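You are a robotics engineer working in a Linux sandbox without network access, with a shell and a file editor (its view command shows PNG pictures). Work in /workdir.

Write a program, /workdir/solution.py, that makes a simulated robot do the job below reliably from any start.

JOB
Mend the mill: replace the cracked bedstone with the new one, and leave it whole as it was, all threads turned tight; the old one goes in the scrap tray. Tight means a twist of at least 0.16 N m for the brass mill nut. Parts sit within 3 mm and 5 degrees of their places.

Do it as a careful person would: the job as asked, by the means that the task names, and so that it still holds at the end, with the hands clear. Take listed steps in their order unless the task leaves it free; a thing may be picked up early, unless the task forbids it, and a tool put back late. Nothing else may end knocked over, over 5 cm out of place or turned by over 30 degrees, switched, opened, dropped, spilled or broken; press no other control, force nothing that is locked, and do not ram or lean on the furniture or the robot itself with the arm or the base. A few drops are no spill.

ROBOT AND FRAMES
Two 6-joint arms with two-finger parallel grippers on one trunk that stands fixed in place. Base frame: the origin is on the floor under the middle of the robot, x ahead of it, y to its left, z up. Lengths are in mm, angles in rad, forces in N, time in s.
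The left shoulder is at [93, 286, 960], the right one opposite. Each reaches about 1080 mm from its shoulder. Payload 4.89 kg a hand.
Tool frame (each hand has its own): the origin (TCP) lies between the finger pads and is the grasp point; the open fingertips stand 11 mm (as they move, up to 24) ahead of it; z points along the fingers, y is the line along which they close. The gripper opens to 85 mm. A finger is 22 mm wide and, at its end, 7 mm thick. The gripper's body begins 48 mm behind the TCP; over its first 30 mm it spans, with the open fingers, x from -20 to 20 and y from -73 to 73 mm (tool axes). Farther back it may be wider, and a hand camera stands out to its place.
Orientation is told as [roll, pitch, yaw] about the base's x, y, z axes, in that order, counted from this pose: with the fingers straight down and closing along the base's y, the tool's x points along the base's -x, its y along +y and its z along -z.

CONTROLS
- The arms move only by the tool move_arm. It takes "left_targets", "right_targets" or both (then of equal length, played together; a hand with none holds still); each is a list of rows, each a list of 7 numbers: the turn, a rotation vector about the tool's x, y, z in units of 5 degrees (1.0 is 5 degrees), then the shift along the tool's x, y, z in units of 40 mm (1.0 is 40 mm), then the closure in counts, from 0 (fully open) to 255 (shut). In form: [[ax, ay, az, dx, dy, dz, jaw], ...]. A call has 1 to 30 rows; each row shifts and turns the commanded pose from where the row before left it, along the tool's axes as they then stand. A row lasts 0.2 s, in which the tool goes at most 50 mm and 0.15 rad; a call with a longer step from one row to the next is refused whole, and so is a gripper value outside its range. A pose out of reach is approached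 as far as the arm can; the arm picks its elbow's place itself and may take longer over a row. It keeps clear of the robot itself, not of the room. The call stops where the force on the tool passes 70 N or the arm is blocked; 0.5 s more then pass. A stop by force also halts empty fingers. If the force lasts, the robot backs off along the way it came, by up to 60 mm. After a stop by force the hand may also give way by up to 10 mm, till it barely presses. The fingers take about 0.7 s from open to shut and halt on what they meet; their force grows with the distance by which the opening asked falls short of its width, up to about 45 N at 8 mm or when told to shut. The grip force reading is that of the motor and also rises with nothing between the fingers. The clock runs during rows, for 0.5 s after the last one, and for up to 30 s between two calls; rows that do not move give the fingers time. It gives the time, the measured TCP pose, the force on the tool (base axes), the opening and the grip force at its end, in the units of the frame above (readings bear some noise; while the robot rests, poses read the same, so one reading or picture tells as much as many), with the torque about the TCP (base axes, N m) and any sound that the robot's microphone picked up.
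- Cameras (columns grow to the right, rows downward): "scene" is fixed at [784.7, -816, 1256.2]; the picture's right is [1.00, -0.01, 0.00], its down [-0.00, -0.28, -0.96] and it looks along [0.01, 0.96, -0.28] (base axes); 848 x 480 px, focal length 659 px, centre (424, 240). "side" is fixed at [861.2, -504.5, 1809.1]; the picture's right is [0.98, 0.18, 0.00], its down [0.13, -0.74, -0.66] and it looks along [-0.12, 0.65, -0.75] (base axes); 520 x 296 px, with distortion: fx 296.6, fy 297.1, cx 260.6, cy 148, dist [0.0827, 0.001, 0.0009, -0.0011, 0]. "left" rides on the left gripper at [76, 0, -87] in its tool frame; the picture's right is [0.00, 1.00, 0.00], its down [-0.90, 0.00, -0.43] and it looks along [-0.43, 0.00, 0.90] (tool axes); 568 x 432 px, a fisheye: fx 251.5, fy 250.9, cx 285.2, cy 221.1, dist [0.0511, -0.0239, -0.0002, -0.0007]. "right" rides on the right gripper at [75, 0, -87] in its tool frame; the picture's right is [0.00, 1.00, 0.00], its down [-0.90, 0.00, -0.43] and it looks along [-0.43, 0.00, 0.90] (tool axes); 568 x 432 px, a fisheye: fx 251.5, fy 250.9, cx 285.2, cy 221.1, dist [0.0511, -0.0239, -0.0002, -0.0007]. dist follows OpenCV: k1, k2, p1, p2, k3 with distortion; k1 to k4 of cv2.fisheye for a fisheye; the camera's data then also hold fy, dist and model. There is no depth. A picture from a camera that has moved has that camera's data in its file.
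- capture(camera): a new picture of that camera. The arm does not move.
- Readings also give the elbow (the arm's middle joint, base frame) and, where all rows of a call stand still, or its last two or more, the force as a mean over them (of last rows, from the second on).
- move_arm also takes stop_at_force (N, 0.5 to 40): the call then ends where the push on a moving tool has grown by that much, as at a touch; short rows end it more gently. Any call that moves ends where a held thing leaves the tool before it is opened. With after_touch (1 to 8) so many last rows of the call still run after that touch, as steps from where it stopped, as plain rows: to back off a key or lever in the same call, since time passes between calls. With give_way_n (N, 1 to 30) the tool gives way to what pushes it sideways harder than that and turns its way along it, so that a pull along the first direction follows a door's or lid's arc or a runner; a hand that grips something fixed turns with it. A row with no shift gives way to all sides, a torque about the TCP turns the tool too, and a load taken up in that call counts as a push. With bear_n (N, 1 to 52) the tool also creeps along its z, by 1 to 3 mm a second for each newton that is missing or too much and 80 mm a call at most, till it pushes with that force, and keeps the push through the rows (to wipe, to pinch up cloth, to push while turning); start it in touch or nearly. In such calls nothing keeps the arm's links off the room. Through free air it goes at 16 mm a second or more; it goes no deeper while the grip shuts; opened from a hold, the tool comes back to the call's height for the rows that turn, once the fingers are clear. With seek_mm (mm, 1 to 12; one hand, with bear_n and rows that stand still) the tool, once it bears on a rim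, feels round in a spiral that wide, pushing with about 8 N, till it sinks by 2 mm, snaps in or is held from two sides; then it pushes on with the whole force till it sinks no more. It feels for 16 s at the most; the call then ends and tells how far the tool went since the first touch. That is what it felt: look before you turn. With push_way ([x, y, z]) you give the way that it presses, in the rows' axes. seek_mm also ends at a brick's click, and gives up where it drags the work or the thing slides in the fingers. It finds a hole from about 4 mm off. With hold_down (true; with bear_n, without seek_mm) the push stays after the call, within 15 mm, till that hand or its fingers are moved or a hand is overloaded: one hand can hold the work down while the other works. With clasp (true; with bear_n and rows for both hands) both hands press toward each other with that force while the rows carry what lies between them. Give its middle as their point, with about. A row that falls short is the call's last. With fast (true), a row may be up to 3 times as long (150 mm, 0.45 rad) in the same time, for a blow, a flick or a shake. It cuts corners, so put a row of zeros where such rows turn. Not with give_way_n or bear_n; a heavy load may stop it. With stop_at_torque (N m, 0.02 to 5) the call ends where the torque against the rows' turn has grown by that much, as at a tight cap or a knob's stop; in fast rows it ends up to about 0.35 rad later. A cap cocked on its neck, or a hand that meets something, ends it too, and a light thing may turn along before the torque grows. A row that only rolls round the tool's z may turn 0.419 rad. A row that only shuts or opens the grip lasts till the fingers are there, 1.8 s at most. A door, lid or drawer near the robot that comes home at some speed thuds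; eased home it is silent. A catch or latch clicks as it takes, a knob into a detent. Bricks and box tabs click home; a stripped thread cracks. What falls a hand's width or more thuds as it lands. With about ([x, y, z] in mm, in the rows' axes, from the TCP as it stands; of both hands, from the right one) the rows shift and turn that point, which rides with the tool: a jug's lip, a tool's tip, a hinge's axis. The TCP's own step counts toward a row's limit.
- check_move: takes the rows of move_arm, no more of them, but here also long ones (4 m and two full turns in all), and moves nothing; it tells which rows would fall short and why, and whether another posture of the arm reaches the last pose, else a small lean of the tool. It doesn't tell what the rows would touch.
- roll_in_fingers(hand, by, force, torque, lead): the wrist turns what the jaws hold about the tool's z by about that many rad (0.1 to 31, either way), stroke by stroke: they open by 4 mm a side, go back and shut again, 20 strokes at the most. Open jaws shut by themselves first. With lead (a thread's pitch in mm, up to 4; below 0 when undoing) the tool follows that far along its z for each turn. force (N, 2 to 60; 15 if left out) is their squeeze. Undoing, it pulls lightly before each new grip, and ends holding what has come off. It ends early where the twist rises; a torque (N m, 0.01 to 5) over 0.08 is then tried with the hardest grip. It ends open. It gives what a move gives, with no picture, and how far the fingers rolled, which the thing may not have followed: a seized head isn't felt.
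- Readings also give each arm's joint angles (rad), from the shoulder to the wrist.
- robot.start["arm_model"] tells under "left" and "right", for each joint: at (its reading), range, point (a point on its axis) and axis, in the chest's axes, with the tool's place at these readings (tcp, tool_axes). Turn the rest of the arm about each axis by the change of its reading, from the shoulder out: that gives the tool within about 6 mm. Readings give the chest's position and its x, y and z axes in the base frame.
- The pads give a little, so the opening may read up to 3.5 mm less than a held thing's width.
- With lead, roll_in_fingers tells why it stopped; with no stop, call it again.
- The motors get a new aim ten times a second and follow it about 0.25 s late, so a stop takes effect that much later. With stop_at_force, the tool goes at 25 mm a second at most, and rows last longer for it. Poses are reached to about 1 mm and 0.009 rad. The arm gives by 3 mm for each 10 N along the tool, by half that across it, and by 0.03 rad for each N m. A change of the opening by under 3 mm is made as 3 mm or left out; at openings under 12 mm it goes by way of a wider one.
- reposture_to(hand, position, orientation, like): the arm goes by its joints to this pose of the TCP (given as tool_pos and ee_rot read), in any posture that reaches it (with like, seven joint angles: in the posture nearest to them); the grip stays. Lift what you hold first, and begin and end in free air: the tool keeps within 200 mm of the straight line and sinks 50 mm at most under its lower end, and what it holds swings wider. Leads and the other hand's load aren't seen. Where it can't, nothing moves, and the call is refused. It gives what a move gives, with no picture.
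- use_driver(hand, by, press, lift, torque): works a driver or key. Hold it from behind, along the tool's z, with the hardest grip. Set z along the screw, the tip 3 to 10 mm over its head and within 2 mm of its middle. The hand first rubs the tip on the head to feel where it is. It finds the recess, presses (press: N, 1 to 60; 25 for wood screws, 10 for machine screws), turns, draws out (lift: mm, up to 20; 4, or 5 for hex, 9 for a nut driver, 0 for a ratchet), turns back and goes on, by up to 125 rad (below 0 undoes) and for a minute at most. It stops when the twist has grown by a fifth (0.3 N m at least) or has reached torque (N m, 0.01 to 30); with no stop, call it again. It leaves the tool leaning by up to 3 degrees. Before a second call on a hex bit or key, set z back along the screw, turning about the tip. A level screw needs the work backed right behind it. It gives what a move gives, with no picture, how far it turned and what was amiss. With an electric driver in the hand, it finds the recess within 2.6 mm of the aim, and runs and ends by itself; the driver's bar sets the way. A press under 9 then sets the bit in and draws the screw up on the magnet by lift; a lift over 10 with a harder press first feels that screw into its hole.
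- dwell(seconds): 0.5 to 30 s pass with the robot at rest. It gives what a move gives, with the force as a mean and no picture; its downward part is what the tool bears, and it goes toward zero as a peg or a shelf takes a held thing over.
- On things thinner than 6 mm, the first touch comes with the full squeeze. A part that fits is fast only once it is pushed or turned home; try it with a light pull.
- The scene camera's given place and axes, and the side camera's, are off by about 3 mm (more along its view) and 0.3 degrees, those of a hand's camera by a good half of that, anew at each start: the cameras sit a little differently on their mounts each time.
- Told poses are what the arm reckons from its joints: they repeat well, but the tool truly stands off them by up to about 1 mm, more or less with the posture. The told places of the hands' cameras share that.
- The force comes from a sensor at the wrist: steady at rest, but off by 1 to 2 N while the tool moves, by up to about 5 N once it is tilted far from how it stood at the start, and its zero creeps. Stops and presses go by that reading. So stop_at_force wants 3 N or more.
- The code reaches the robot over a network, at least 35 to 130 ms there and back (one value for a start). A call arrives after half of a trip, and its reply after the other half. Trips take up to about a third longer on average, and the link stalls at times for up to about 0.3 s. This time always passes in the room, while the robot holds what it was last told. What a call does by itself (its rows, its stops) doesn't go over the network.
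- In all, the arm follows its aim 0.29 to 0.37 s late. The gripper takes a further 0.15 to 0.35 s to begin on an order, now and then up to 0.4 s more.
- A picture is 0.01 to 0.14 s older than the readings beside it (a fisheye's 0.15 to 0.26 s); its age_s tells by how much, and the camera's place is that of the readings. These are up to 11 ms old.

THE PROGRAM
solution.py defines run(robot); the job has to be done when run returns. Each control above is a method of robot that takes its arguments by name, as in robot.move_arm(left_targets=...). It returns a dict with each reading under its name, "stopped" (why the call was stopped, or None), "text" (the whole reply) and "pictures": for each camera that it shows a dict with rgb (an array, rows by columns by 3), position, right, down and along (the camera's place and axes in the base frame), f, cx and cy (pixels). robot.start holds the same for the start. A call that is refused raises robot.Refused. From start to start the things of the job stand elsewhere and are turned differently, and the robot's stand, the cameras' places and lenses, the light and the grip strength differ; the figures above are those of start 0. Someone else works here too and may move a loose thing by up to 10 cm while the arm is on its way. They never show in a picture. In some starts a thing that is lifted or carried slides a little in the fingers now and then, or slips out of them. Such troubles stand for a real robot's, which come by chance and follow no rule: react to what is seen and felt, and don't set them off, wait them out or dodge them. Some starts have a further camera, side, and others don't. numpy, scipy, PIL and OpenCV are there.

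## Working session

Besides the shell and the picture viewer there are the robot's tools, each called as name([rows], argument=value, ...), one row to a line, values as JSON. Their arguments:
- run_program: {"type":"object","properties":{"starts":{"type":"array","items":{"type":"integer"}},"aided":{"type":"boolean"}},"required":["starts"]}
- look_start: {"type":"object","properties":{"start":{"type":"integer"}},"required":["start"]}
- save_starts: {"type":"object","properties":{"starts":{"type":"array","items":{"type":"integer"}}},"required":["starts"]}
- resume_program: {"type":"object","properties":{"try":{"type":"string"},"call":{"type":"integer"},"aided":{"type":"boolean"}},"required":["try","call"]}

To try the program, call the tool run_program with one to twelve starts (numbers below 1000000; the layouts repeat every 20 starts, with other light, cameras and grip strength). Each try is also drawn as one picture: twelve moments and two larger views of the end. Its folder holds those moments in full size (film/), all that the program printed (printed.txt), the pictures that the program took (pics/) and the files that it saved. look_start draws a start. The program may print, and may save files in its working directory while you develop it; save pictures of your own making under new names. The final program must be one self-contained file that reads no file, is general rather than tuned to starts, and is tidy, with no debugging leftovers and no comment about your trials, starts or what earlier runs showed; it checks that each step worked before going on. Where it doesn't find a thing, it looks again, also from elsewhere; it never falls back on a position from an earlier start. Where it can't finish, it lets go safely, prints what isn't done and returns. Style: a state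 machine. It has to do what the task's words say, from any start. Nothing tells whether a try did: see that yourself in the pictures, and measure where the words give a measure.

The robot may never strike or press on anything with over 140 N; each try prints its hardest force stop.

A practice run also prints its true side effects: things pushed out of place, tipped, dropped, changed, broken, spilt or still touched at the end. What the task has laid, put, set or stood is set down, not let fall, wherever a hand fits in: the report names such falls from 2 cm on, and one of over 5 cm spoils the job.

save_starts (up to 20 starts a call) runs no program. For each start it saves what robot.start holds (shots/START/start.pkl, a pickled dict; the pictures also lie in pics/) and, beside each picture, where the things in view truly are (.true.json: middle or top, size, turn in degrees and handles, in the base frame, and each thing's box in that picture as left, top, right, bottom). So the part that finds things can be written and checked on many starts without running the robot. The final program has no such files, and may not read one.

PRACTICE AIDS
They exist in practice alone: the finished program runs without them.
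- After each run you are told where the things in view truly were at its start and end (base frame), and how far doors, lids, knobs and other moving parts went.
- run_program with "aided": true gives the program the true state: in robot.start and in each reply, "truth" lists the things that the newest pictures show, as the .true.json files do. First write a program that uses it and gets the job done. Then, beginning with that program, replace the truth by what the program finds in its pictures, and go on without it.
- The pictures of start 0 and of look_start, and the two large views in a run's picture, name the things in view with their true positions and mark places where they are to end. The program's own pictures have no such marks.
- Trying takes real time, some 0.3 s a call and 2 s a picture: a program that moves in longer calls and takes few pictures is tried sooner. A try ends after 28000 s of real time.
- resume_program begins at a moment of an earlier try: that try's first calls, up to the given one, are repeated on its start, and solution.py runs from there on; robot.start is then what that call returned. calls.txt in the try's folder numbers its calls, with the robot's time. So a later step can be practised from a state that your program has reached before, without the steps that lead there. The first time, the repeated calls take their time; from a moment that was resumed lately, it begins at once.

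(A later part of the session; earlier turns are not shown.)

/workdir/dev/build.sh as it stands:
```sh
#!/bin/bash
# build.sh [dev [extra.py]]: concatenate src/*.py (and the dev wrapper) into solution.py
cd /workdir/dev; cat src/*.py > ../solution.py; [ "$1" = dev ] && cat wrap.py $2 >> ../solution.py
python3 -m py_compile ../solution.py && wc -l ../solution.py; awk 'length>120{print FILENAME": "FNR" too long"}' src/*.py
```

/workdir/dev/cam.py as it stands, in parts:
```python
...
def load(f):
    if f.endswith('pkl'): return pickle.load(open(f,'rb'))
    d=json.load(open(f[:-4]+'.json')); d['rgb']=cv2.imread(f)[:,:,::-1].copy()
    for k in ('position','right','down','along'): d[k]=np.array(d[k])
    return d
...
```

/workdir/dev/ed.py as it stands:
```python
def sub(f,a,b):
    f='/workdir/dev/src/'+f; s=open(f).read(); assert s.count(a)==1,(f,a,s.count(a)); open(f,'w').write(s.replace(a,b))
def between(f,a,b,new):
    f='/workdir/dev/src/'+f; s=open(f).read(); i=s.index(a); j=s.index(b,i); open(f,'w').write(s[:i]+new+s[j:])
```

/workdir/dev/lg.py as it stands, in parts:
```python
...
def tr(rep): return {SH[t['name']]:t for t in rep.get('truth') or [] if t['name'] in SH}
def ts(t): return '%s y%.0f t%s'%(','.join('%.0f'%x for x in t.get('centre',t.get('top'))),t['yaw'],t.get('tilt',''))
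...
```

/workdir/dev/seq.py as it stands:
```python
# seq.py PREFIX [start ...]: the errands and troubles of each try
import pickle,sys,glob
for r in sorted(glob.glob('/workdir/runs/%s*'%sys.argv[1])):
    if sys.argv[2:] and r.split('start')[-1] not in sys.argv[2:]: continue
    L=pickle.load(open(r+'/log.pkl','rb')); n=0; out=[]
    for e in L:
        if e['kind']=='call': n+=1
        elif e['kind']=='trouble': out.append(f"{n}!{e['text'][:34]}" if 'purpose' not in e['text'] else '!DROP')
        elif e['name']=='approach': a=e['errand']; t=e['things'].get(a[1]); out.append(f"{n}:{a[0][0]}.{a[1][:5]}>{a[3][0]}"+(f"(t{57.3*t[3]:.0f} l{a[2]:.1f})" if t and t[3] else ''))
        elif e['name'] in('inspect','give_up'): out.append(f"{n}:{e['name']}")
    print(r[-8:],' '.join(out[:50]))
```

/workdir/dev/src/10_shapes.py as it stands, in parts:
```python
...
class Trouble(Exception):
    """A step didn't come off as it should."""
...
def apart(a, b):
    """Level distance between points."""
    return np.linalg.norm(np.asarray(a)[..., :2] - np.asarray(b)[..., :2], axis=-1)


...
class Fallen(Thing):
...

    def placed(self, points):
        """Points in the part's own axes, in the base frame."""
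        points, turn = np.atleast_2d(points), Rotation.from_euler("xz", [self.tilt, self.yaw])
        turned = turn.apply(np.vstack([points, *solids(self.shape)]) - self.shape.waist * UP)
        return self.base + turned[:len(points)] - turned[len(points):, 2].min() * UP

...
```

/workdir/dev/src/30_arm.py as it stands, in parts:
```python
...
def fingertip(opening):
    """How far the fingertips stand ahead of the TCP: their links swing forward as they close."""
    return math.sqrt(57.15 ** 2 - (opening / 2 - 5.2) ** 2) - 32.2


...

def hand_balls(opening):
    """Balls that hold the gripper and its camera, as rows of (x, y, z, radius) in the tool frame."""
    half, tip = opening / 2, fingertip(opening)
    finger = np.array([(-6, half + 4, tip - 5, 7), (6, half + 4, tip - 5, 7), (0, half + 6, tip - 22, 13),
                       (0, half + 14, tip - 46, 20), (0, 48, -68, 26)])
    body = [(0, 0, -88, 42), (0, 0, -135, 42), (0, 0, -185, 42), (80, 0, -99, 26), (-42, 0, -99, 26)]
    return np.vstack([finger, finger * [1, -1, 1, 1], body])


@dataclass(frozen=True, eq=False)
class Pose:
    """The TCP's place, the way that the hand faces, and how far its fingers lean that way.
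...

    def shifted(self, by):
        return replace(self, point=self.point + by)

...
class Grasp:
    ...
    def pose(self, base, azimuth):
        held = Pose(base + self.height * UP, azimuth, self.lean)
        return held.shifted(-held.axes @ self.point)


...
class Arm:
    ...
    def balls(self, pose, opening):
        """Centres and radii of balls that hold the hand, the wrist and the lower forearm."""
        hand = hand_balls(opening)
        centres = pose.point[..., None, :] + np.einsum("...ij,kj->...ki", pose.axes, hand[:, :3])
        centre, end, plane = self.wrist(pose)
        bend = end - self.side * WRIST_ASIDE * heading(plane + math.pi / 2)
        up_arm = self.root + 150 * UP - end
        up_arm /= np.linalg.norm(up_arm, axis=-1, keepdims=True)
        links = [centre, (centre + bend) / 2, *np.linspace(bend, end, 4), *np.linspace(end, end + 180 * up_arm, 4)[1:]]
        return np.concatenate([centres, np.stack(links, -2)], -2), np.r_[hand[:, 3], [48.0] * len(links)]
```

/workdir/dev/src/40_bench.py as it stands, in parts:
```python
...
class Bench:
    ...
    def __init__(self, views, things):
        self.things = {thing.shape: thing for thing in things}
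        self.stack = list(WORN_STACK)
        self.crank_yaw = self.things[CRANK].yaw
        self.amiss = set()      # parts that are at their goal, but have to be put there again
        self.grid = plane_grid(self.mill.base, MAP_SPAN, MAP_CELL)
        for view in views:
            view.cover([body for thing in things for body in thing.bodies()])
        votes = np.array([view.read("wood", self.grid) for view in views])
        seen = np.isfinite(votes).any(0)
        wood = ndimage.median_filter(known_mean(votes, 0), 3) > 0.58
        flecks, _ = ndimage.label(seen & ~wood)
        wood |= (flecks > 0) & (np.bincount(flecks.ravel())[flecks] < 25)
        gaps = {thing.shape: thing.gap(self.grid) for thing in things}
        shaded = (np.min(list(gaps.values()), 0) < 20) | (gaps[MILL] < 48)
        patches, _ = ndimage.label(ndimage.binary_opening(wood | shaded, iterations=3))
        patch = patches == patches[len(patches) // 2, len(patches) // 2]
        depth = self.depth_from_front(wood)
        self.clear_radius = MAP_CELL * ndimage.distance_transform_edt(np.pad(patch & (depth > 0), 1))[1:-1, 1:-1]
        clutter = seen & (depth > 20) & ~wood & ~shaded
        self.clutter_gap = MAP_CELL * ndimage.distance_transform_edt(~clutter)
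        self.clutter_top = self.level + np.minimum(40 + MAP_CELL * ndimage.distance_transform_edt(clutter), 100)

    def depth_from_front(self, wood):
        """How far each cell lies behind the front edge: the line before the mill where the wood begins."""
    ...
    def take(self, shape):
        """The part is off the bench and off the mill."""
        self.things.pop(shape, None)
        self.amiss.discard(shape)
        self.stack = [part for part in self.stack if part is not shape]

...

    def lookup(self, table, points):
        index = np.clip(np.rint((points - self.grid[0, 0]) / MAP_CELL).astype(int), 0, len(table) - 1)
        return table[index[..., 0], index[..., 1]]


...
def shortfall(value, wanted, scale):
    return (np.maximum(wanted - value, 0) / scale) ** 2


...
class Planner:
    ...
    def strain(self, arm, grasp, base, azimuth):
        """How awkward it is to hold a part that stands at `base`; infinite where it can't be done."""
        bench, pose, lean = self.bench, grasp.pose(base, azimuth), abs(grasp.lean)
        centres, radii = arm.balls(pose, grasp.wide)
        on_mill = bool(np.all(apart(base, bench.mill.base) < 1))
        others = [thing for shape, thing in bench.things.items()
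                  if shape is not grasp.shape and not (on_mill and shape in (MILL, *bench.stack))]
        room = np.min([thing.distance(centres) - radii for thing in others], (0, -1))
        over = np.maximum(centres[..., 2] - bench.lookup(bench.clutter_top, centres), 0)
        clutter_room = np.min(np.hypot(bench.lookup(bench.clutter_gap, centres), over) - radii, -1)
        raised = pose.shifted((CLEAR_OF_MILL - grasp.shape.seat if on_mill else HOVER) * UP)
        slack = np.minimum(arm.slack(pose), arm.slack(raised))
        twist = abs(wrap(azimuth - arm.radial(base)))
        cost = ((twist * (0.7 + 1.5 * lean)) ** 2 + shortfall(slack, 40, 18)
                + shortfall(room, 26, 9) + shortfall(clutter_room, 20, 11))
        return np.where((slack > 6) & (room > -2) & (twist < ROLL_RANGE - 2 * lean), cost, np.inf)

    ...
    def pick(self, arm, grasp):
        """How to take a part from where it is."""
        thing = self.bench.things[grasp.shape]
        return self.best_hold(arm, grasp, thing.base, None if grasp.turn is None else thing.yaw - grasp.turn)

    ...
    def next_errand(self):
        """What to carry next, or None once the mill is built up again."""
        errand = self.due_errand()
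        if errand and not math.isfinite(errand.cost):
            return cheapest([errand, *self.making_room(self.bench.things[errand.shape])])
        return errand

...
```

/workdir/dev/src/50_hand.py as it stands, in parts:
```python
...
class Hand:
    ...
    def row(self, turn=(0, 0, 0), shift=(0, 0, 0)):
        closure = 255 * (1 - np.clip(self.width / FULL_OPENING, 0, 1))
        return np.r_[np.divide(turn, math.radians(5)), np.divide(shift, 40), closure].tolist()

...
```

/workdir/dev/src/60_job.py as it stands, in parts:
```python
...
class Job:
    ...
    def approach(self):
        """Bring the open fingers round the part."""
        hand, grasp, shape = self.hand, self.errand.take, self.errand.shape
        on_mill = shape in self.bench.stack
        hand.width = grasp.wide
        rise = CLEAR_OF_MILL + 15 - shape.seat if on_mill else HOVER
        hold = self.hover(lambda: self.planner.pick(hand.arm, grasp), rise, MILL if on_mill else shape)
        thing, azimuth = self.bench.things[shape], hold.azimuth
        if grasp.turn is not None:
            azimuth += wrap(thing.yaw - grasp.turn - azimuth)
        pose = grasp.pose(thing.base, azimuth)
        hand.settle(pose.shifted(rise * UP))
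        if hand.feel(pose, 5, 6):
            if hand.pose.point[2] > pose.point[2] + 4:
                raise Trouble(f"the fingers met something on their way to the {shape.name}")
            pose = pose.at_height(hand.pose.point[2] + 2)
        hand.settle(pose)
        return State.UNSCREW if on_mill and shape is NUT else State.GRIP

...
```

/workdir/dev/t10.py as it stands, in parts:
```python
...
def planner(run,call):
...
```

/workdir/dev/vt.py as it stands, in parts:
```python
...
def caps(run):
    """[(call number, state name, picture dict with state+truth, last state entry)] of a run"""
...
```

run_program(starts=[69,70,71,72,73,74,75,76], aided=true)

```text
start 69: the program ran to its end; ended at 406 s after 202 calls; force stops 0; side effects: pm hopper on the floor; picture: runs/009_start69/film.png
truly, at the start (base frame, mm): green mill middle [776.0, 333.0, 884.0], turned -102.0 degrees; bedstone middle [888.0, 179.0, 811.0], turned -1.0 degrees; red runner stone middle [776.0, 333.0, 873.0], turned -102.0 degrees; copper hopper middle [776.0, 333.0, 901.0], turned -102.0 degrees; steel collar middle [776.0, 333.0, 925.0], turned -102.0 degrees; green crank middle [770.0, 302.0, 953.0], turned -102.0 degrees; brass mill nut middle [776.0, 333.0, 963.0], turned -102.0 degrees; cracked bedstone middle [776.0, 333.0, 851.0], turned -102.0 degrees; scrap top [1050.0, 53.0, 804.0], turned 45.0 degrees; beech paint case middle [474.0, 630.0, 817.0], turned -45.0 degrees; finished olive panel middle [834.0, 601.0, 809.0], turned -47.0 degrees; gilded panel middle [735.0, 700.0, 809.0], turned -44.0 degrees; agate burnisher middle [903.0, 395.0, 806.0], turned 135.0 degrees
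truly, at the end (base frame, mm): green mill middle [777.0, 333.0, 884.0], turned -102.0 degrees; bedstone middle [888.0, 179.0, 811.0], turned -1.0 degrees; red runner stone middle [777.0, 333.0, 873.0], turned -102.0 degrees; copper hopper middle [457.0, 881.0, 23.0], turned 69.0 degrees; steel collar middle [901.0, 289.0, 807.0], turned -88.0 degrees; green crank middle [686.0, 523.0, 822.0], turned -141.0 degrees; brass mill nut middle [734.0, 474.0, 808.0], turned 149.0 degrees; cracked bedstone middle [777.0, 333.0, 851.0], turned -102.0 degrees; scrap top [1050.0, 53.0, 804.0], turned 45.0 degrees; beech paint case middle [474.0, 630.0, 817.0], turned -45.0 degrees
truly, parts that move: card drawer slides from 0 (shut) to 340 (open) mm: 0 at the start, 0 to 0 on the way, 0 at the end; gilding drawer slides from 0 (shut) to 340 (open) mm: 0 at the start, 0 to 0 on the way, 0 at the end; light box power button slides from 0 (shut) to 2 (open) mm: -0 at the start, -0 to -0 on the way, -0 at the end; water mister trigger turns from 0 (shut) to 20 (open) degrees: -0 at the start, -0 to -0 on the way, -0 at the end; brush drawer slides from 0 (shut) to 340 (open) mm: 0 at the start, 0 to 0 on the way, 0 at the end
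lay_down: let fall on purpose
lay_down: let fall on purpose
The hopper is nowhere to be seen.
Not done: the new bedstone isn't on the mill; the hopper isn't on the mill; the collar isn't on the mill; the crank isn't on the mill; the nut isn't on the mill; the cracked bedstone isn't in the scrap tray.

start 70: the program ran to its end; ended at 1085 s after 506 calls; force stops 0; side effects: none; picture: runs/009_start70/film.png
truly, at the start (base frame, mm): green mill middle [735.0, 363.0, 884.0], turned -59.0 degrees; bedstone middle [761.0, 207.0, 811.0], turned 140.0 degrees; red runner stone middle [735.0, 363.0, 873.0], turned -59.0 degrees; copper hopper middle [735.0, 363.0, 901.0], turned -59.0 degrees; steel collar middle [735.0, 363.0, 925.0], turned -59.0 degrees; green crank middle [751.0, 336.0, 953.0], turned -59.0 degrees; brass mill nut middle [735.0, 363.0, 963.0], turned -59.0 degrees; cracked bedstone middle [735.0, 363.0, 851.0], turned -59.0 degrees; scrap top [947.0, 146.0, 804.0], turned 166.0 degrees; beech paint case middle [403.0, 700.0, 817.0], turned -45.0 degrees
truly, at the end (base frame, mm): green mill middle [735.0, 363.0, 884.0], turned -59.0 degrees; bedstone middle [734.0, 363.0, 851.0], turned 141.0 degrees; red runner stone middle [735.0, 363.0, 873.0], turned -61.0 degrees; copper hopper middle [735.0, 363.0, 901.0], turned 81.0 degrees; steel collar middle [735.0, 363.0, 925.0], turned -61.0 degrees; green crank middle [750.0, 336.0, 953.0], turned -61.0 degrees; brass mill nut middle [735.0, 363.0, 963.0], turned 24.0 degrees; cracked bedstone middle [944.0, 152.0, 815.0], turned -35.0 degrees; scrap top [947.0, 146.0, 804.0], turned 166.0 degrees
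truly, parts that move: card drawer slides from 0 (shut) to 340 (open) mm: 0 at the start, 0 to 0 on the way, 0 at the end; gilding drawer slides from 0 (shut) to 340 (open) mm: 0 at the start, 0 to 0 on the way, 0 at the end; water mister trigger turns from 0 (shut) to 20 (open) degrees: -0 at the start, -0 to -0 on the way, -0 at the end; cloth drawer slides from 0 (shut) to 340 (open) mm: 0 at the start, 0 to 0 on the way, 0 at the end
lay_down: let fall on purpose
lay_down: let fall on purpose
lay_down: let fall on purpose
The mill is mended and the cracked bedstone lies in the scrap tray.

start 71: the program ran to its end; ended at 781 s after 341 calls; force stops 0; side effects: varnish brush was pushed out of place; picture: runs/009_start71/film.png
truly, at the start (base frame, mm): green mill middle [811.0, 133.0, 884.0], turned -18.0 degrees; bedstone middle [945.0, 0.0, 811.0], turned -57.0 degrees; red runner stone middle [811.0, 133.0, 873.0], turned -18.0 degrees; copper hopper middle [811.0, 133.0, 901.0], turned -18.0 degrees; steel collar middle [811.0, 133.0, 925.0], turned -18.0 degrees; green crank middle [842.0, 124.0, 953.0], turned -18.0 degrees; brass mill nut middle [811.0, 133.0, 963.0], turned -18.0 degrees; cracked bedstone middle [811.0, 133.0, 851.0], turned -18.0 degrees; scrap top [1050.0, -88.0, 804.0], turned 45.0 degrees; beech paint case middle [474.0, 488.0, 817.0], turned -45.0 degrees; gilded panel middle [735.0, 559.0, 809.0], turned -44.0 degrees; finished olive panel middle [834.0, 460.0, 809.0], turned -47.0 degrees
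truly, at the end (base frame, mm): 
truly, parts that move: card drawer slides from 0 (shut) to 340 (open) mm: 0 at the start, 0 to 0 on the way, 0 at the end; gilding drawer slides from 0 (shut) to 340 (open) mm: 0 at the start, 0 to 0 on the way, 0 at the end
lay_down: let fall on purpose
lay_down: let fall on purpose
lay_down: let fall on purpose
approach: the fingers met something on their way to the hopper
approach: the fingers met something on their way to the hopper
approach: the fingers met something on their way to the hopper
approach: the fingers met something on their way to the hopper
approach: the fingers met something on their way to the hopper
approach: the fingers met something on their way to the hopper
approach: the fingers met something on their way to the hopper
approach: the fingers met something on their way to the hopper
approach: the fingers met something on their way to the hopper
approach: the fingers met something on their way to the hopper
approach: the fingers met something on their way to the hopper
Not done: the new bedstone isn't on the mill; the hopper isn't on the mill; the collar isn't on the mill; the crank isn't on the mill; the nut isn't on the mill; the cracked bedstone isn't in the scrap tray.

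start 72: the program ran to its end; ended at 816 s after 373 calls; force stops 0; side effects: none; picture: runs/009_start72/film.png
truly, at the start (base frame, mm): green mill middle [622.0, -259.0, 884.0], turned -102.0 degrees; bedstone middle [613.0, -585.0, 811.0], turned -145.0 degrees; red runner stone middle [622.0, -259.0, 873.0], turned -102.0 degrees; copper hopper middle [622.0, -259.0, 901.0], turned -102.0 degrees; steel collar middle [622.0, -259.0, 925.0], turned -102.0 degrees; green crank middle [615.0, -290.0, 953.0], turned -102.0 degrees; brass mill nut middle [622.0, -259.0, 963.0], turned -102.0 degrees; cracked bedstone middle [622.0, -259.0, 851.0], turned -102.0 degrees; scrap top [630.0, -705.0, 804.0], turned 0.0 degrees; beech paint case middle [630.0, 110.0, 817.0], turned -90.0 degrees
truly, at the end (base frame, mm): green mill middle [622.0, -259.0, 884.0], turned -102.0 degrees; bedstone middle [621.0, -259.0, 851.0], turned -106.0 degrees; red runner stone middle [621.0, -258.0, 873.0], turned -102.0 degrees; copper hopper middle [621.0, -258.0, 901.0], turned -108.0 degrees; steel collar middle [621.0, -259.0, 925.0], turned -102.0 degrees; green crank middle [614.0, -289.0, 953.0], turned -104.0 degrees; brass mill nut middle [622.0, -259.0, 963.0], turned -164.0 degrees; cracked bedstone middle [631.0, -712.0, 815.0], turned -156.0 degrees; scrap top [630.0, -705.0, 804.0], turned 0.0 degrees
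truly, parts that move: card drawer slides from 0 (shut) to 340 (open) mm: 0 at the start, 0 to 0 on the way, 0 at the end; gilding drawer slides from 0 (shut) to 340 (open) mm: 0 at the start, 0 to 0 on the way, 0 at the end; water mister trigger turns from 0 (shut) to 20 (open) degrees: -0 at the start, -0 to -0 on the way, -0 at the end; cloth drawer slides from 0 (shut) to 340 (open) mm: 0 at the start, 0 to 0 on the way, 0 at the end
lay_down: let fall on purpose
lay_down: let fall on purpose
lay_down: let fall on purpose
The mill is mended and the cracked bedstone lies in the scrap tray.

start 73: the program ran to its end; ended at 691 s after 304 calls; force stops 0; side effects: none; picture: runs/009_start73/film.png
truly, at the start (base frame, mm): green mill middle [687.0, 401.0, 884.0], turned -19.0 degrees; bedstone middle [781.0, 281.0, 811.0], turned -176.0 degrees; red runner stone middle [687.0, 401.0, 873.0], turned -19.0 degrees; copper hopper middle [687.0, 401.0, 901.0], turned -19.0 degrees; steel collar middle [687.0, 401.0, 925.0], turned -19.0 degrees; green crank middle [717.0, 391.0, 953.0], turned -19.0 degrees; brass mill nut middle [687.0, 401.0, 963.0], turned -19.0 degrees; cracked bedstone middle [687.0, 401.0, 851.0], turned -19.0 degrees; scrap top [979.0, 124.0, 804.0], turned 45.0 degrees
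truly, at the end (base frame, mm): 
truly, parts that move: card drawer slides from 0 (shut) to 340 (open) mm: 0 at the start, 0 to 0 on the way, 0 at the end
lay_down: let fall on purpose
approach: the fingers met something on their way to the nut
approach: the fingers met something on their way to the nut
approach: the fingers met something on their way to the nut
approach: the fingers met something on their way to the nut
approach: the fingers met something on their way to the nut
approach: the fingers met something on their way to the nut
approach: the fingers met something on their way to the nut
grip: the nut isn't between the fingers
approach: the fingers met something on their way to the nut
approach: the fingers met something on their way to the nut
approach: the fingers met something on their way to the nut
approach: the fingers met something on their way to the nut
approach: the fingers met something on their way to the nut
Not done: the new bedstone isn't on the mill; the nut isn't on the mill; the cracked bedstone isn't in the scrap tray.

start 74: the program ran to its end; ended at 175 s after 92 calls; force stops 0; side effects: none; picture: runs/009_start74/film.png
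truly, at the start (base frame, mm): green mill middle [767.0, 259.0, 884.0], turned -87.0 degrees; bedstone middle [865.0, 104.0, 811.0], turned -95.0 degrees; red runner stone middle [767.0, 259.0, 873.0], turned -87.0 degrees; copper hopper middle [767.0, 259.0, 901.0], turned -87.0 degrees; steel collar middle [767.0, 259.0, 925.0], turned -87.0 degrees; green crank middle [768.0, 227.0, 953.0], turned -87.0 degrees; brass mill nut middle [767.0, 259.0, 963.0], turned -87.0 degrees; cracked bedstone middle [767.0, 259.0, 851.0], turned -87.0 degrees; scrap top [979.0, 53.0, 804.0], turned 45.0 degrees; beech paint case middle [403.0, 629.0, 817.0], turned -45.0 degrees; gilded panel middle [665.0, 700.0, 809.0], turned -44.0 degrees
truly, at the end (base frame, mm): green mill middle [767.0, 259.0, 884.0], turned -87.0 degrees; bedstone middle [865.0, 104.0, 811.0], turned -95.0 degrees; red runner stone middle [767.0, 259.0, 873.0], turned -87.0 degrees; copper hopper middle [767.0, 259.0, 901.0], turned -87.0 degrees; steel collar middle [767.0, 259.0, 925.0], turned -87.0 degrees; green crank middle [769.0, 227.0, 952.0], turned -87.0 degrees; brass mill nut middle [693.0, 272.0, 814.0], turned 13.0 degrees; cracked bedstone middle [767.0, 259.0, 851.0], turned -87.0 degrees; scrap top [979.0, 53.0, 804.0], turned 45.0 degrees; beech paint case middle [403.0, 629.0, 817.0], turned -45.0 degrees
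truly, parts that move: card drawer slides from 0 (shut) to 340 (open) mm: 0 at the start, 0 to 0 on the way, 0 at the end; water mister trigger turns from 0 (shut) to 20 (open) degrees: -0 at the start, -0 to -0 on the way, -0 at the end
lay_down: let fall on purpose
There is no way to move the nut where it has to go.
Not done: the new bedstone isn't on the mill; the nut isn't on the mill; the cracked bedstone isn't in the scrap tray.

start 75: the program ran to its end; ended at 819 s after 376 calls; force stops 0; side effects: none; picture: runs/009_start75/film.png
truly, at the start (base frame, mm): green mill middle [717.0, 268.0, 884.0], turned -23.0 degrees; bedstone middle [764.0, 48.0, 811.0], turned -143.0 degrees; red runner stone middle [717.0, 268.0, 873.0], turned -23.0 degrees; copper hopper middle [717.0, 268.0, 901.0], turned -23.0 degrees; steel collar middle [717.0, 268.0, 925.0], turned -23.0 degrees; green crank middle [746.0, 256.0, 953.0], turned -23.0 degrees; brass mill nut middle [717.0, 268.0, 963.0], turned -23.0 degrees; cracked bedstone middle [717.0, 268.0, 851.0], turned -23.0 degrees; scrap top [911.0, 43.0, 804.0], turned -137.0 degrees; beech paint case middle [368.0, 594.0, 817.0], turned -45.0 degrees
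truly, at the end (base frame, mm): green mill middle [717.0, 268.0, 884.0], turned -23.0 degrees; bedstone middle [717.0, 268.0, 851.0], turned -172.0 degrees; red runner stone middle [718.0, 268.0, 873.0], turned -22.0 degrees; copper hopper middle [717.0, 268.0, 901.0], turned -135.0 degrees; steel collar middle [717.0, 268.0, 925.0], turned -27.0 degrees; green crank middle [746.0, 256.0, 953.0], turned -23.0 degrees; brass mill nut middle [717.0, 268.0, 963.0], turned -88.0 degrees; cracked bedstone middle [918.0, 44.0, 815.0], turned -1.0 degrees; scrap top [911.0, 43.0, 804.0], turned -137.0 degrees; beech paint case middle [368.0, 594.0, 817.0], turned -45.0 degrees
truly, parts that move: card drawer slides from 0 (shut) to 340 (open) mm: 0 at the start, 0 to 0 on the way, 0 at the end; gilding drawer slides from 0 (shut) to 340 (open) mm: 0 at the start, 0 to 0 on the way, 0 at the end; light box power button slides from 0 (shut) to 2 (open) mm: -0 at the start, -0 to -0 on the way, -0 at the end; water mister trigger turns from 0 (shut) to 20 (open) degrees: -0 at the start, -0 to -0 on the way, -0 at the end; cloth drawer slides from 0 (shut) to 340 (open) mm: 0 at the start, 0 to 0 on the way, 0 at the end
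lay_down: let fall on purpose
lay_down: let fall on purpose
The mill is mended and the cracked bedstone lies in the scrap tray.

start 76: the program ran to its end; ended at 592 s after 294 calls; force stops 0; side effects: pm worn on the floor; pm worn was dropped, not set down; picture: runs/009_start76/film.png
truly, at the start (base frame, mm): green mill middle [761.0, 208.0, 884.0], turned -68.0 degrees; bedstone middle [866.0, 21.0, 811.0], turned -161.0 degrees; red runner stone middle [761.0, 208.0, 873.0], turned -68.0 degrees; copper hopper middle [761.0, 208.0, 901.0], turned -68.0 degrees; steel collar middle [761.0, 208.0, 925.0], turned -68.0 degrees; green crank middle [772.0, 179.0, 953.0], turned -68.0 degrees; brass mill nut middle [761.0, 208.0, 963.0], turned -68.0 degrees; cracked bedstone middle [761.0, 208.0, 851.0], turned -68.0 degrees; scrap top [1015.0, -53.0, 804.0], turned 45.0 degrees; beech paint case middle [438.0, 523.0, 817.0], turned -45.0 degrees
truly, at the end (base frame, mm): green mill middle [761.0, 208.0, 884.0], turned -68.0 degrees; bedstone middle [866.0, 21.0, 811.0], turned -161.0 degrees; red runner stone middle [693.0, 357.0, 811.0], turned -56.0 degrees; copper hopper middle [595.0, 273.0, 817.0], turned -80.0 degrees; steel collar middle [764.0, 80.0, 807.0], turned -112.0 degrees; green crank middle [970.0, 79.0, 822.0], turned -29.0 degrees; brass mill nut middle [633.0, 213.0, 808.0], turned -172.0 degrees; cracked bedstone middle [408.0, 193.0, 11.0], turned 82.0 degrees; scrap top [1015.0, -53.0, 804.0], turned 45.0 degrees; beech paint case middle [438.0, 523.0, 817.0], turned -45.0 degrees
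truly, parts that move: card drawer slides from 0 (shut) to 340 (open) mm: 0 at the start, 0 to 0 on the way, 0 at the end; gilding drawer slides from 0 (shut) to 340 (open) mm: 0 at the start, 0 to 0 on the way, 0 at the end; water mister trigger turns from 0 (shut) to 20 (open) degrees: -0 at the start, -0 to -0 on the way, -0 at the end
lay_down: let fall on purpose
lay_down: let fall on purpose
lay_down: let fall on purpose
The cracked bedstone is nowhere to be seen.
Not done: the new bedstone isn't on the mill; the runner stone isn't on the mill; the hopper isn't on the mill; the collar isn't on the mill; the crank isn't on the mill; the nut isn't on the mill; the cracked bedstone isn't in the scrap tray.
```

```bash
cd /workdir/dev; python3 seq.py 009 | cut -c1-520; python3 - <<EOF
import pickle,numpy as np,sys
from lg import *
np.set_printoptions(precision=1,suppress=True)
for s,nm,sh in ((71,'hopper','hop'),(73,'nut','nut'),(74,'nut','nut')):
    L=pickle.load(open(f'../runs/009_start{s}/log.pkl','rb'));n=0;k=0;T={}
    for e in L:
        if e['kind']=='call': n+=1; T=tr(e['reply']) or T; r=e['reply']
        elif (e['name'] in('approach','give_up') and e['errand'][1]==nm) and k<5:
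            k+=1; v=e['things'][nm]; print(s,n,e['kind'],v[0],'y%.0f q%.2f t%.0f'%(57.3*v[1],v[2],57.3*v[3]),'true',sh in T and ts(T[sh]), r['left_tool_pos'] if e['kind']=='trouble' else '')
EOF
```

```text
_start69 22:l.nut>B !DROP 87:l.crank>B 101:l.colla>B 115:l.hoppe>B !DROP 199:give_up
_start70 22:l.nut>B !DROP 99:l.nut>B(t180 l0.8) 123:l.nut>B(t90 l0.0) 147:l.nut>B(t90 l0.8) 171:l.crank>B !DROP 196:l.crank>B(t-86 l0.0) 220:l.crank>B(t-86 l0.8) 243:l.colla>B 257:l.hoppe>B !DROP 291:l.runne>B 305:l.crack>T 323:l.new b>M 340:l.runne>M 359:l.hoppe>B 373:l.hoppe>M 390:l.colla>M 409:l.crank>M 426:l.nut>M 486:inspect
_start71 22:l.nut>B !DROP 89:l.crank>B !DROP 113:l.colla>B 127:l.hoppe>B !DROP 161:l.hoppe>B(t180 l0.8) 166!the fingers met something on their 178:l.hoppe>B(t180 l0.8) 183!the fingers met something on their 195:l.hoppe>B(t180 l0.8) 200!the fingers met something on their 212:l.hoppe>B(t180 l0.8) 217!the fingers met something on their 229:l.hoppe>B(t180 l0.8) 234!the fingers met something on their 246:l.hoppe>B(t180 l0.8) 251!the fingers met something on their 263:l.hoppe>B(t180 l0.8) 268!the fingers met something on
_start72 22:r.nut>B !DROP 88:r.crank>B 102:r.colla>B !DROP 126:r.hoppe>B !DROP 160:r.hoppe>B(t180 l0.8) 184:r.runne>B 198:r.crack>T 216:r.new b>M 233:r.runne>M 249:r.hoppe>M 266:r.colla>M 283:r.crank>M 300:r.nut>M 353:inspect
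_start73 22:l.nut>B !DROP 88:l.nut>B(t180 l0.8) 93!the fingers met something on their 105:l.nut>B(t180 l0.8) 110!the fingers met something on their 122:l.nut>B(t180 l0.8) 127!the fingers met something on their 139:l.nut>B(t180 l0.8) 144!the fingers met something on their 156:l.nut>B(t180 l0.8) 161!the fingers met something on their 173:l.nut>B(t180 l0.8) 178!the fingers met something on their 190:l.nut>B(t180 l0.8) 195!the fingers met something on their 207:l.nut>B(t180 l0.8) 214!the nut isn't between the fingers 2
_start74 22:l.nut>B !DROP 89:give_up
_start75 22:l.nut>B !DROP 87:l.nut>B(t180 l0.8) 111:l.nut>B(t90 l0.8) 135:l.crank>B 149:l.colla>B 163:l.hoppe>B !DROP 187:l.runne>B 201:l.crack>T 219:l.new b>M 239:l.runne>M 256:l.hoppe>M 272:l.colla>M 289:l.crank>M 304:l.nut>M 356:inspect
_start76 22:l.nut>B !DROP 89:l.nut>B(t90 l0.8) 113:l.nut>B(t90 l-0.8) 137:l.crank>B !DROP 161:l.colla>B 175:l.hoppe>B 189:l.runne>B 205:r.crack>T !DROP 291:give_up
71 127 state [812.8 132.8 883.7] y-18 q0.00 t0 true 812,133,901 y-18 t0 
71 161 state [854.8 337.7 799.7] y0 q0.75 t180 true 853,338,817 y25 t180 
71 166 trouble [854.8 338.2 799.7] y0 q0.64 t180 true 853,338,817 y25 t180 [848.6, 335.0, 829.8]
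71 178 state [854.6 337.7 799.7] y0 q0.75 t180 true 853,338,817 y25 t180 
71 183 trouble [854.8 337.9 799.7] y0 q0.64 t180 true 853,338,817 y25 t180 [848.6, 333.2, 829.7]
73 22 state [686.6 400.6 954.8] y-19 q0.00 t0 true 687,401,963 y-19 t0 
73 88 state [737.3 558.4 799.8] y0 q0.79 t180 true 738,558,808 y-50 t180 
73 93 trouble [737.6 558.4 799.8] y0 q0.78 t180 true 738,558,808 y-50 t180 [728.0, 555.8, 833.8]
73 105 state [737.4 558.4 799.8] y0 q0.79 t180 true 738,558,808 y-50 t180 
73 110 trouble [737.4 558.4 799.8] y0 q0.80 t180 true 738,558,808 y-50 t180 [727.5, 554.9, 832.5]
74 22 state [767.2 258.9 954.9] y-87 q0.00 t0 true 767,259,963 y-87 t0 
74 89 state [693.3 272.8 799.9] y65 q0.66 t90 true 693,272,814 y13 t146 
```

```bash
cd /workdir/dev; python3 - <<EOF
from vt import *
ims=[]
for run,ns in (('009_start71',(158,161,164)),('009_start73',(85,88,91)),('009_start74',(83,86,89))):
    C,L=caps(run); row=[]
    for n in ns:
        c=min(C,key=lambda c:abs(c[0]-n))[2]; row.append(c['rgb'][60:400,90:480,::-1])
    ims.append(np.hstack(row))
cv2.imwrite('/workdir/v/m.png',np.vstack(ims))
EOF
python3 lg.py 73 . 89 94 | cut -c1-170;  python3 lg.py 71 . 162 167 | cut -c1-170
```

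```text
# 89 state choose nut 
# 89 state approach nut 
89 20 727.7,555.2,898.0 a0.29 F 1,-1,-3 T0.09 o46.5/0  nut:738,558,808 y-50 t180
90 2 728.1,556.0,895.3 a0.29 F 1,-1,-2 T0.10 o46.5/0  nut:738,558,808 y-50 t180
91 capture nut:738,558,808 y-50 t180
92 2 728.2,556.1,897.6 a0.30 F 1,-1,-2 T0.11 o46.5/0  nut:738,558,808 y-50 t180
93 15F 728.0,555.8,833.8 a0.29 F 1,-1,-2 T0.08 o45.9/0 stothe force on the tool  nut:738,558,808 y-50 t180
# 94 trouble approach nut the fingers met something on their way to the nut
# 94 state recover nut 
94 1 727.9,555.9,833.9 a0.29 F 1,-1,-3 T0.08 o46.5/0  nut:738,558,808 y-50 t180
# 162 state choose hop 
# 162 state approach hop 
162 24 848.2,334.3,894.3 a0.46 F 1,1,1 T-0.03 o70.3/0  
163 2 848.1,334.4,894.0 a0.46 F 0,-0,1 T0.03 o70.3/0  
164 capture 
165 2 848.0,334.4,894.0 a0.47 F 1,-0,1 T0.10 o70.3/0  
166 14F 848.6,335.0,829.8 a0.46 F 1,0,2 T0.08 o70.3/0 stothe force on the tool  
# 167 trouble approach hop the fingers met something on their way to the hopper
# 167 state recover hop 
167 1 848.7,334.9,830.0 a0.46 F 1,0,2 T0.02 o70.3/0  
```

View /workdir/v/m.png

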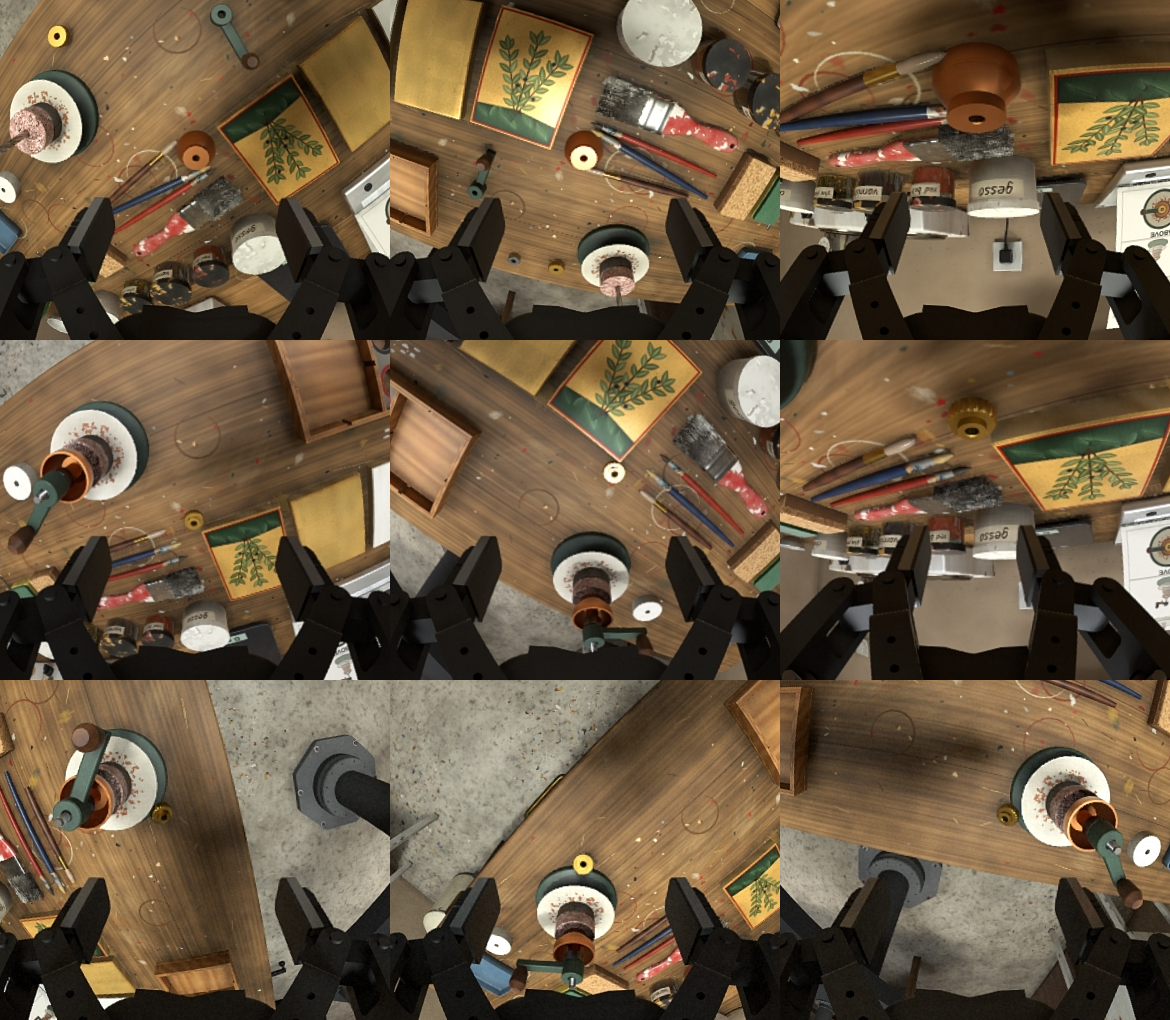

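```bash
cd /workdir/dev && python3 - <<'EOF'
from ed import *
between('30_arm.py','def hand_balls(','@dataclass(frozen=True, eq=False)\nclass Pose','''def fingertip_corners(opening):
    return np.array([(x, y * (opening / 2 + 4), fingertip(opening) - 5) for x in (-6, 6) for y in (-1, 1)])


def hand_balls(opening):
    """Balls that hold the gripper and its camera, as rows of (x, y, z, radius) in the tool frame."""
    half, tip = opening / 2, fingertip(opening)
    finger = np.array([(0, half + 6, tip - 22, 13), (0, half + 14, tip - 46, 20), (0, 48, -68, 26)])
    body = [(0, 0, -88, 42), (0, 0, -135, 42), (0, 0, -185, 42), (80, 0, -99, 26), (-42, 0, -99, 26)]
    return np.vstack([np.c_[fingertip_corners(opening), [7] * 4], finger, finger * [1, -1, 1, 1], body])


''')
sub('30_arm.py','''    def shifted(self, by):''','''    def placed(self, points):
        """Points of the tool frame, in the base frame."""
        return self.point[..., None, :] + np.einsum("...ij,kj->...ki", self.axes, points)

    def shifted(self, by):''')
sub('30_arm.py','''        centres = pose.point[..., None, :] + np.einsum("...ij,kj->...ki", pose.axes, hand[:, :3])
''','')
sub('30_arm.py','''        return np.concatenate([centres, np.stack(links, -2)], -2), np.r_[hand[:, 3], [48.0] * len(links)]''',
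'''        centres = np.concatenate([pose.placed(hand[:, :3]), np.stack(links, -2)], -2)
        return centres, np.r_[hand[:, 3], [48.0] * len(links)]''')
sub('40_bench.py','''distance_transform_edt(clutter), 100)
''','''distance_transform_edt(clutter), 100)
        self.snags = 0.5 * (self.clutter_gap < 7)   # how likely a fingertip is to meet something there
''')
sub('40_bench.py','''    def lookup(self, table''','''    def snag(self, points):
        """The fingers met something at one of these points."""
        self.snags += np.min([apart(self.grid, point) for point in points], 0) < 10

    def lookup(self, table''')
sub('40_bench.py','''        cost = ((twist * (0.7 + 1.5 * lean)) ** 2 + shortfall(slack, 40, 18)
''','''        snags = 0 if on_mill else bench.lookup(bench.snags, pose.placed(fingertip_corners(grasp.wide))).sum(-1)
        cost = ((twist * (0.7 + 1.5 * lean)) ** 2 + shortfall(slack, 40, 18) + 4 * snags
''')
sub('60_job.py','''                raise Trouble(f"the fingers met''','''                self.bench.snag(hand.pose.placed(fingertip_corners(grasp.wide)))
                raise Trouble(f"the fingers met''')
EOF
python3 t10.py 008_start66 22 | cut -c1-100 | head -7; python3 - <<'EOF'
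from t10 import *
for run,n in (('009_start71',161),('009_start73',88)):
    P=planner(run,n)
    for k in range(4):
        e=P.next_errand(); h=P.pick(e.arm,e.take); print(run,e.arm.name,'lean %.2f>%.2f az %.2f cost %.1f pick %.1f'%(e.take.lean,e.put.lean,h.azimuth,e.cost,h.strain))
        P.bench.snag(h.pose.placed(fingertip_corners(e.take.wide)))
EOF
./build.sh dev
```

```text
left nut BENCH lean 0.00>0.00 turn None cost 0.0 1.5s [652.  201.9 800.1] 0.3
left crank BENCH lean 0.00>0.00 turn 0.0 cost 0.7 1.0s [892.  129.9 800.1] 1.4
left collar BENCH lean 0.00>0.00 turn None cost 0.0 0.0s [796.   45.9 800.1] 0.3
left hopper BENCH lean 0.00>0.00 turn None cost 0.0 0.0s [676.  429.9 800.1] 2.7
left runner stone BENCH lean 0.75>0.75 turn None cost 0.0 0.0s [712.  309.9 800.1] 0.3
right cracked bedstone TRAY lean 0.75>0.75 turn None cost 5.5 0.1s [1015.8  -56.6  804.1] 3.0
left new bedstone MILL lean 0.75>0.75 turn None cost 1.6 0.0s [780.  185.9 840.1] 0.0
009_start71 left lean 0.00>0.00 az -0.43 cost 15.2 pick 2.9
009_start71 left lean 0.79>-0.79 az 0.47 cost 20.4 pick 15.8
009_start71 left lean 0.00>0.00 az 1.27 cost 21.9 pick 9.7
009_start71 left lean 0.35>0.35 az -1.03 cost 26.1 pick 12.8
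009_start73 left lean 0.79>-0.79 az 0.60 cost 7.0 pick 5.9
009_start73 left lean 0.00>0.00 az 1.70 cost 8.7 pick 2.8
009_start73 left lean -0.79>0.79 az -0.40 cost 13.5 pick 13.2
009_start73 left lean 0.79>-0.79 az 0.60 cost 23.0 pick 21.9
1601 ../solution.py
```

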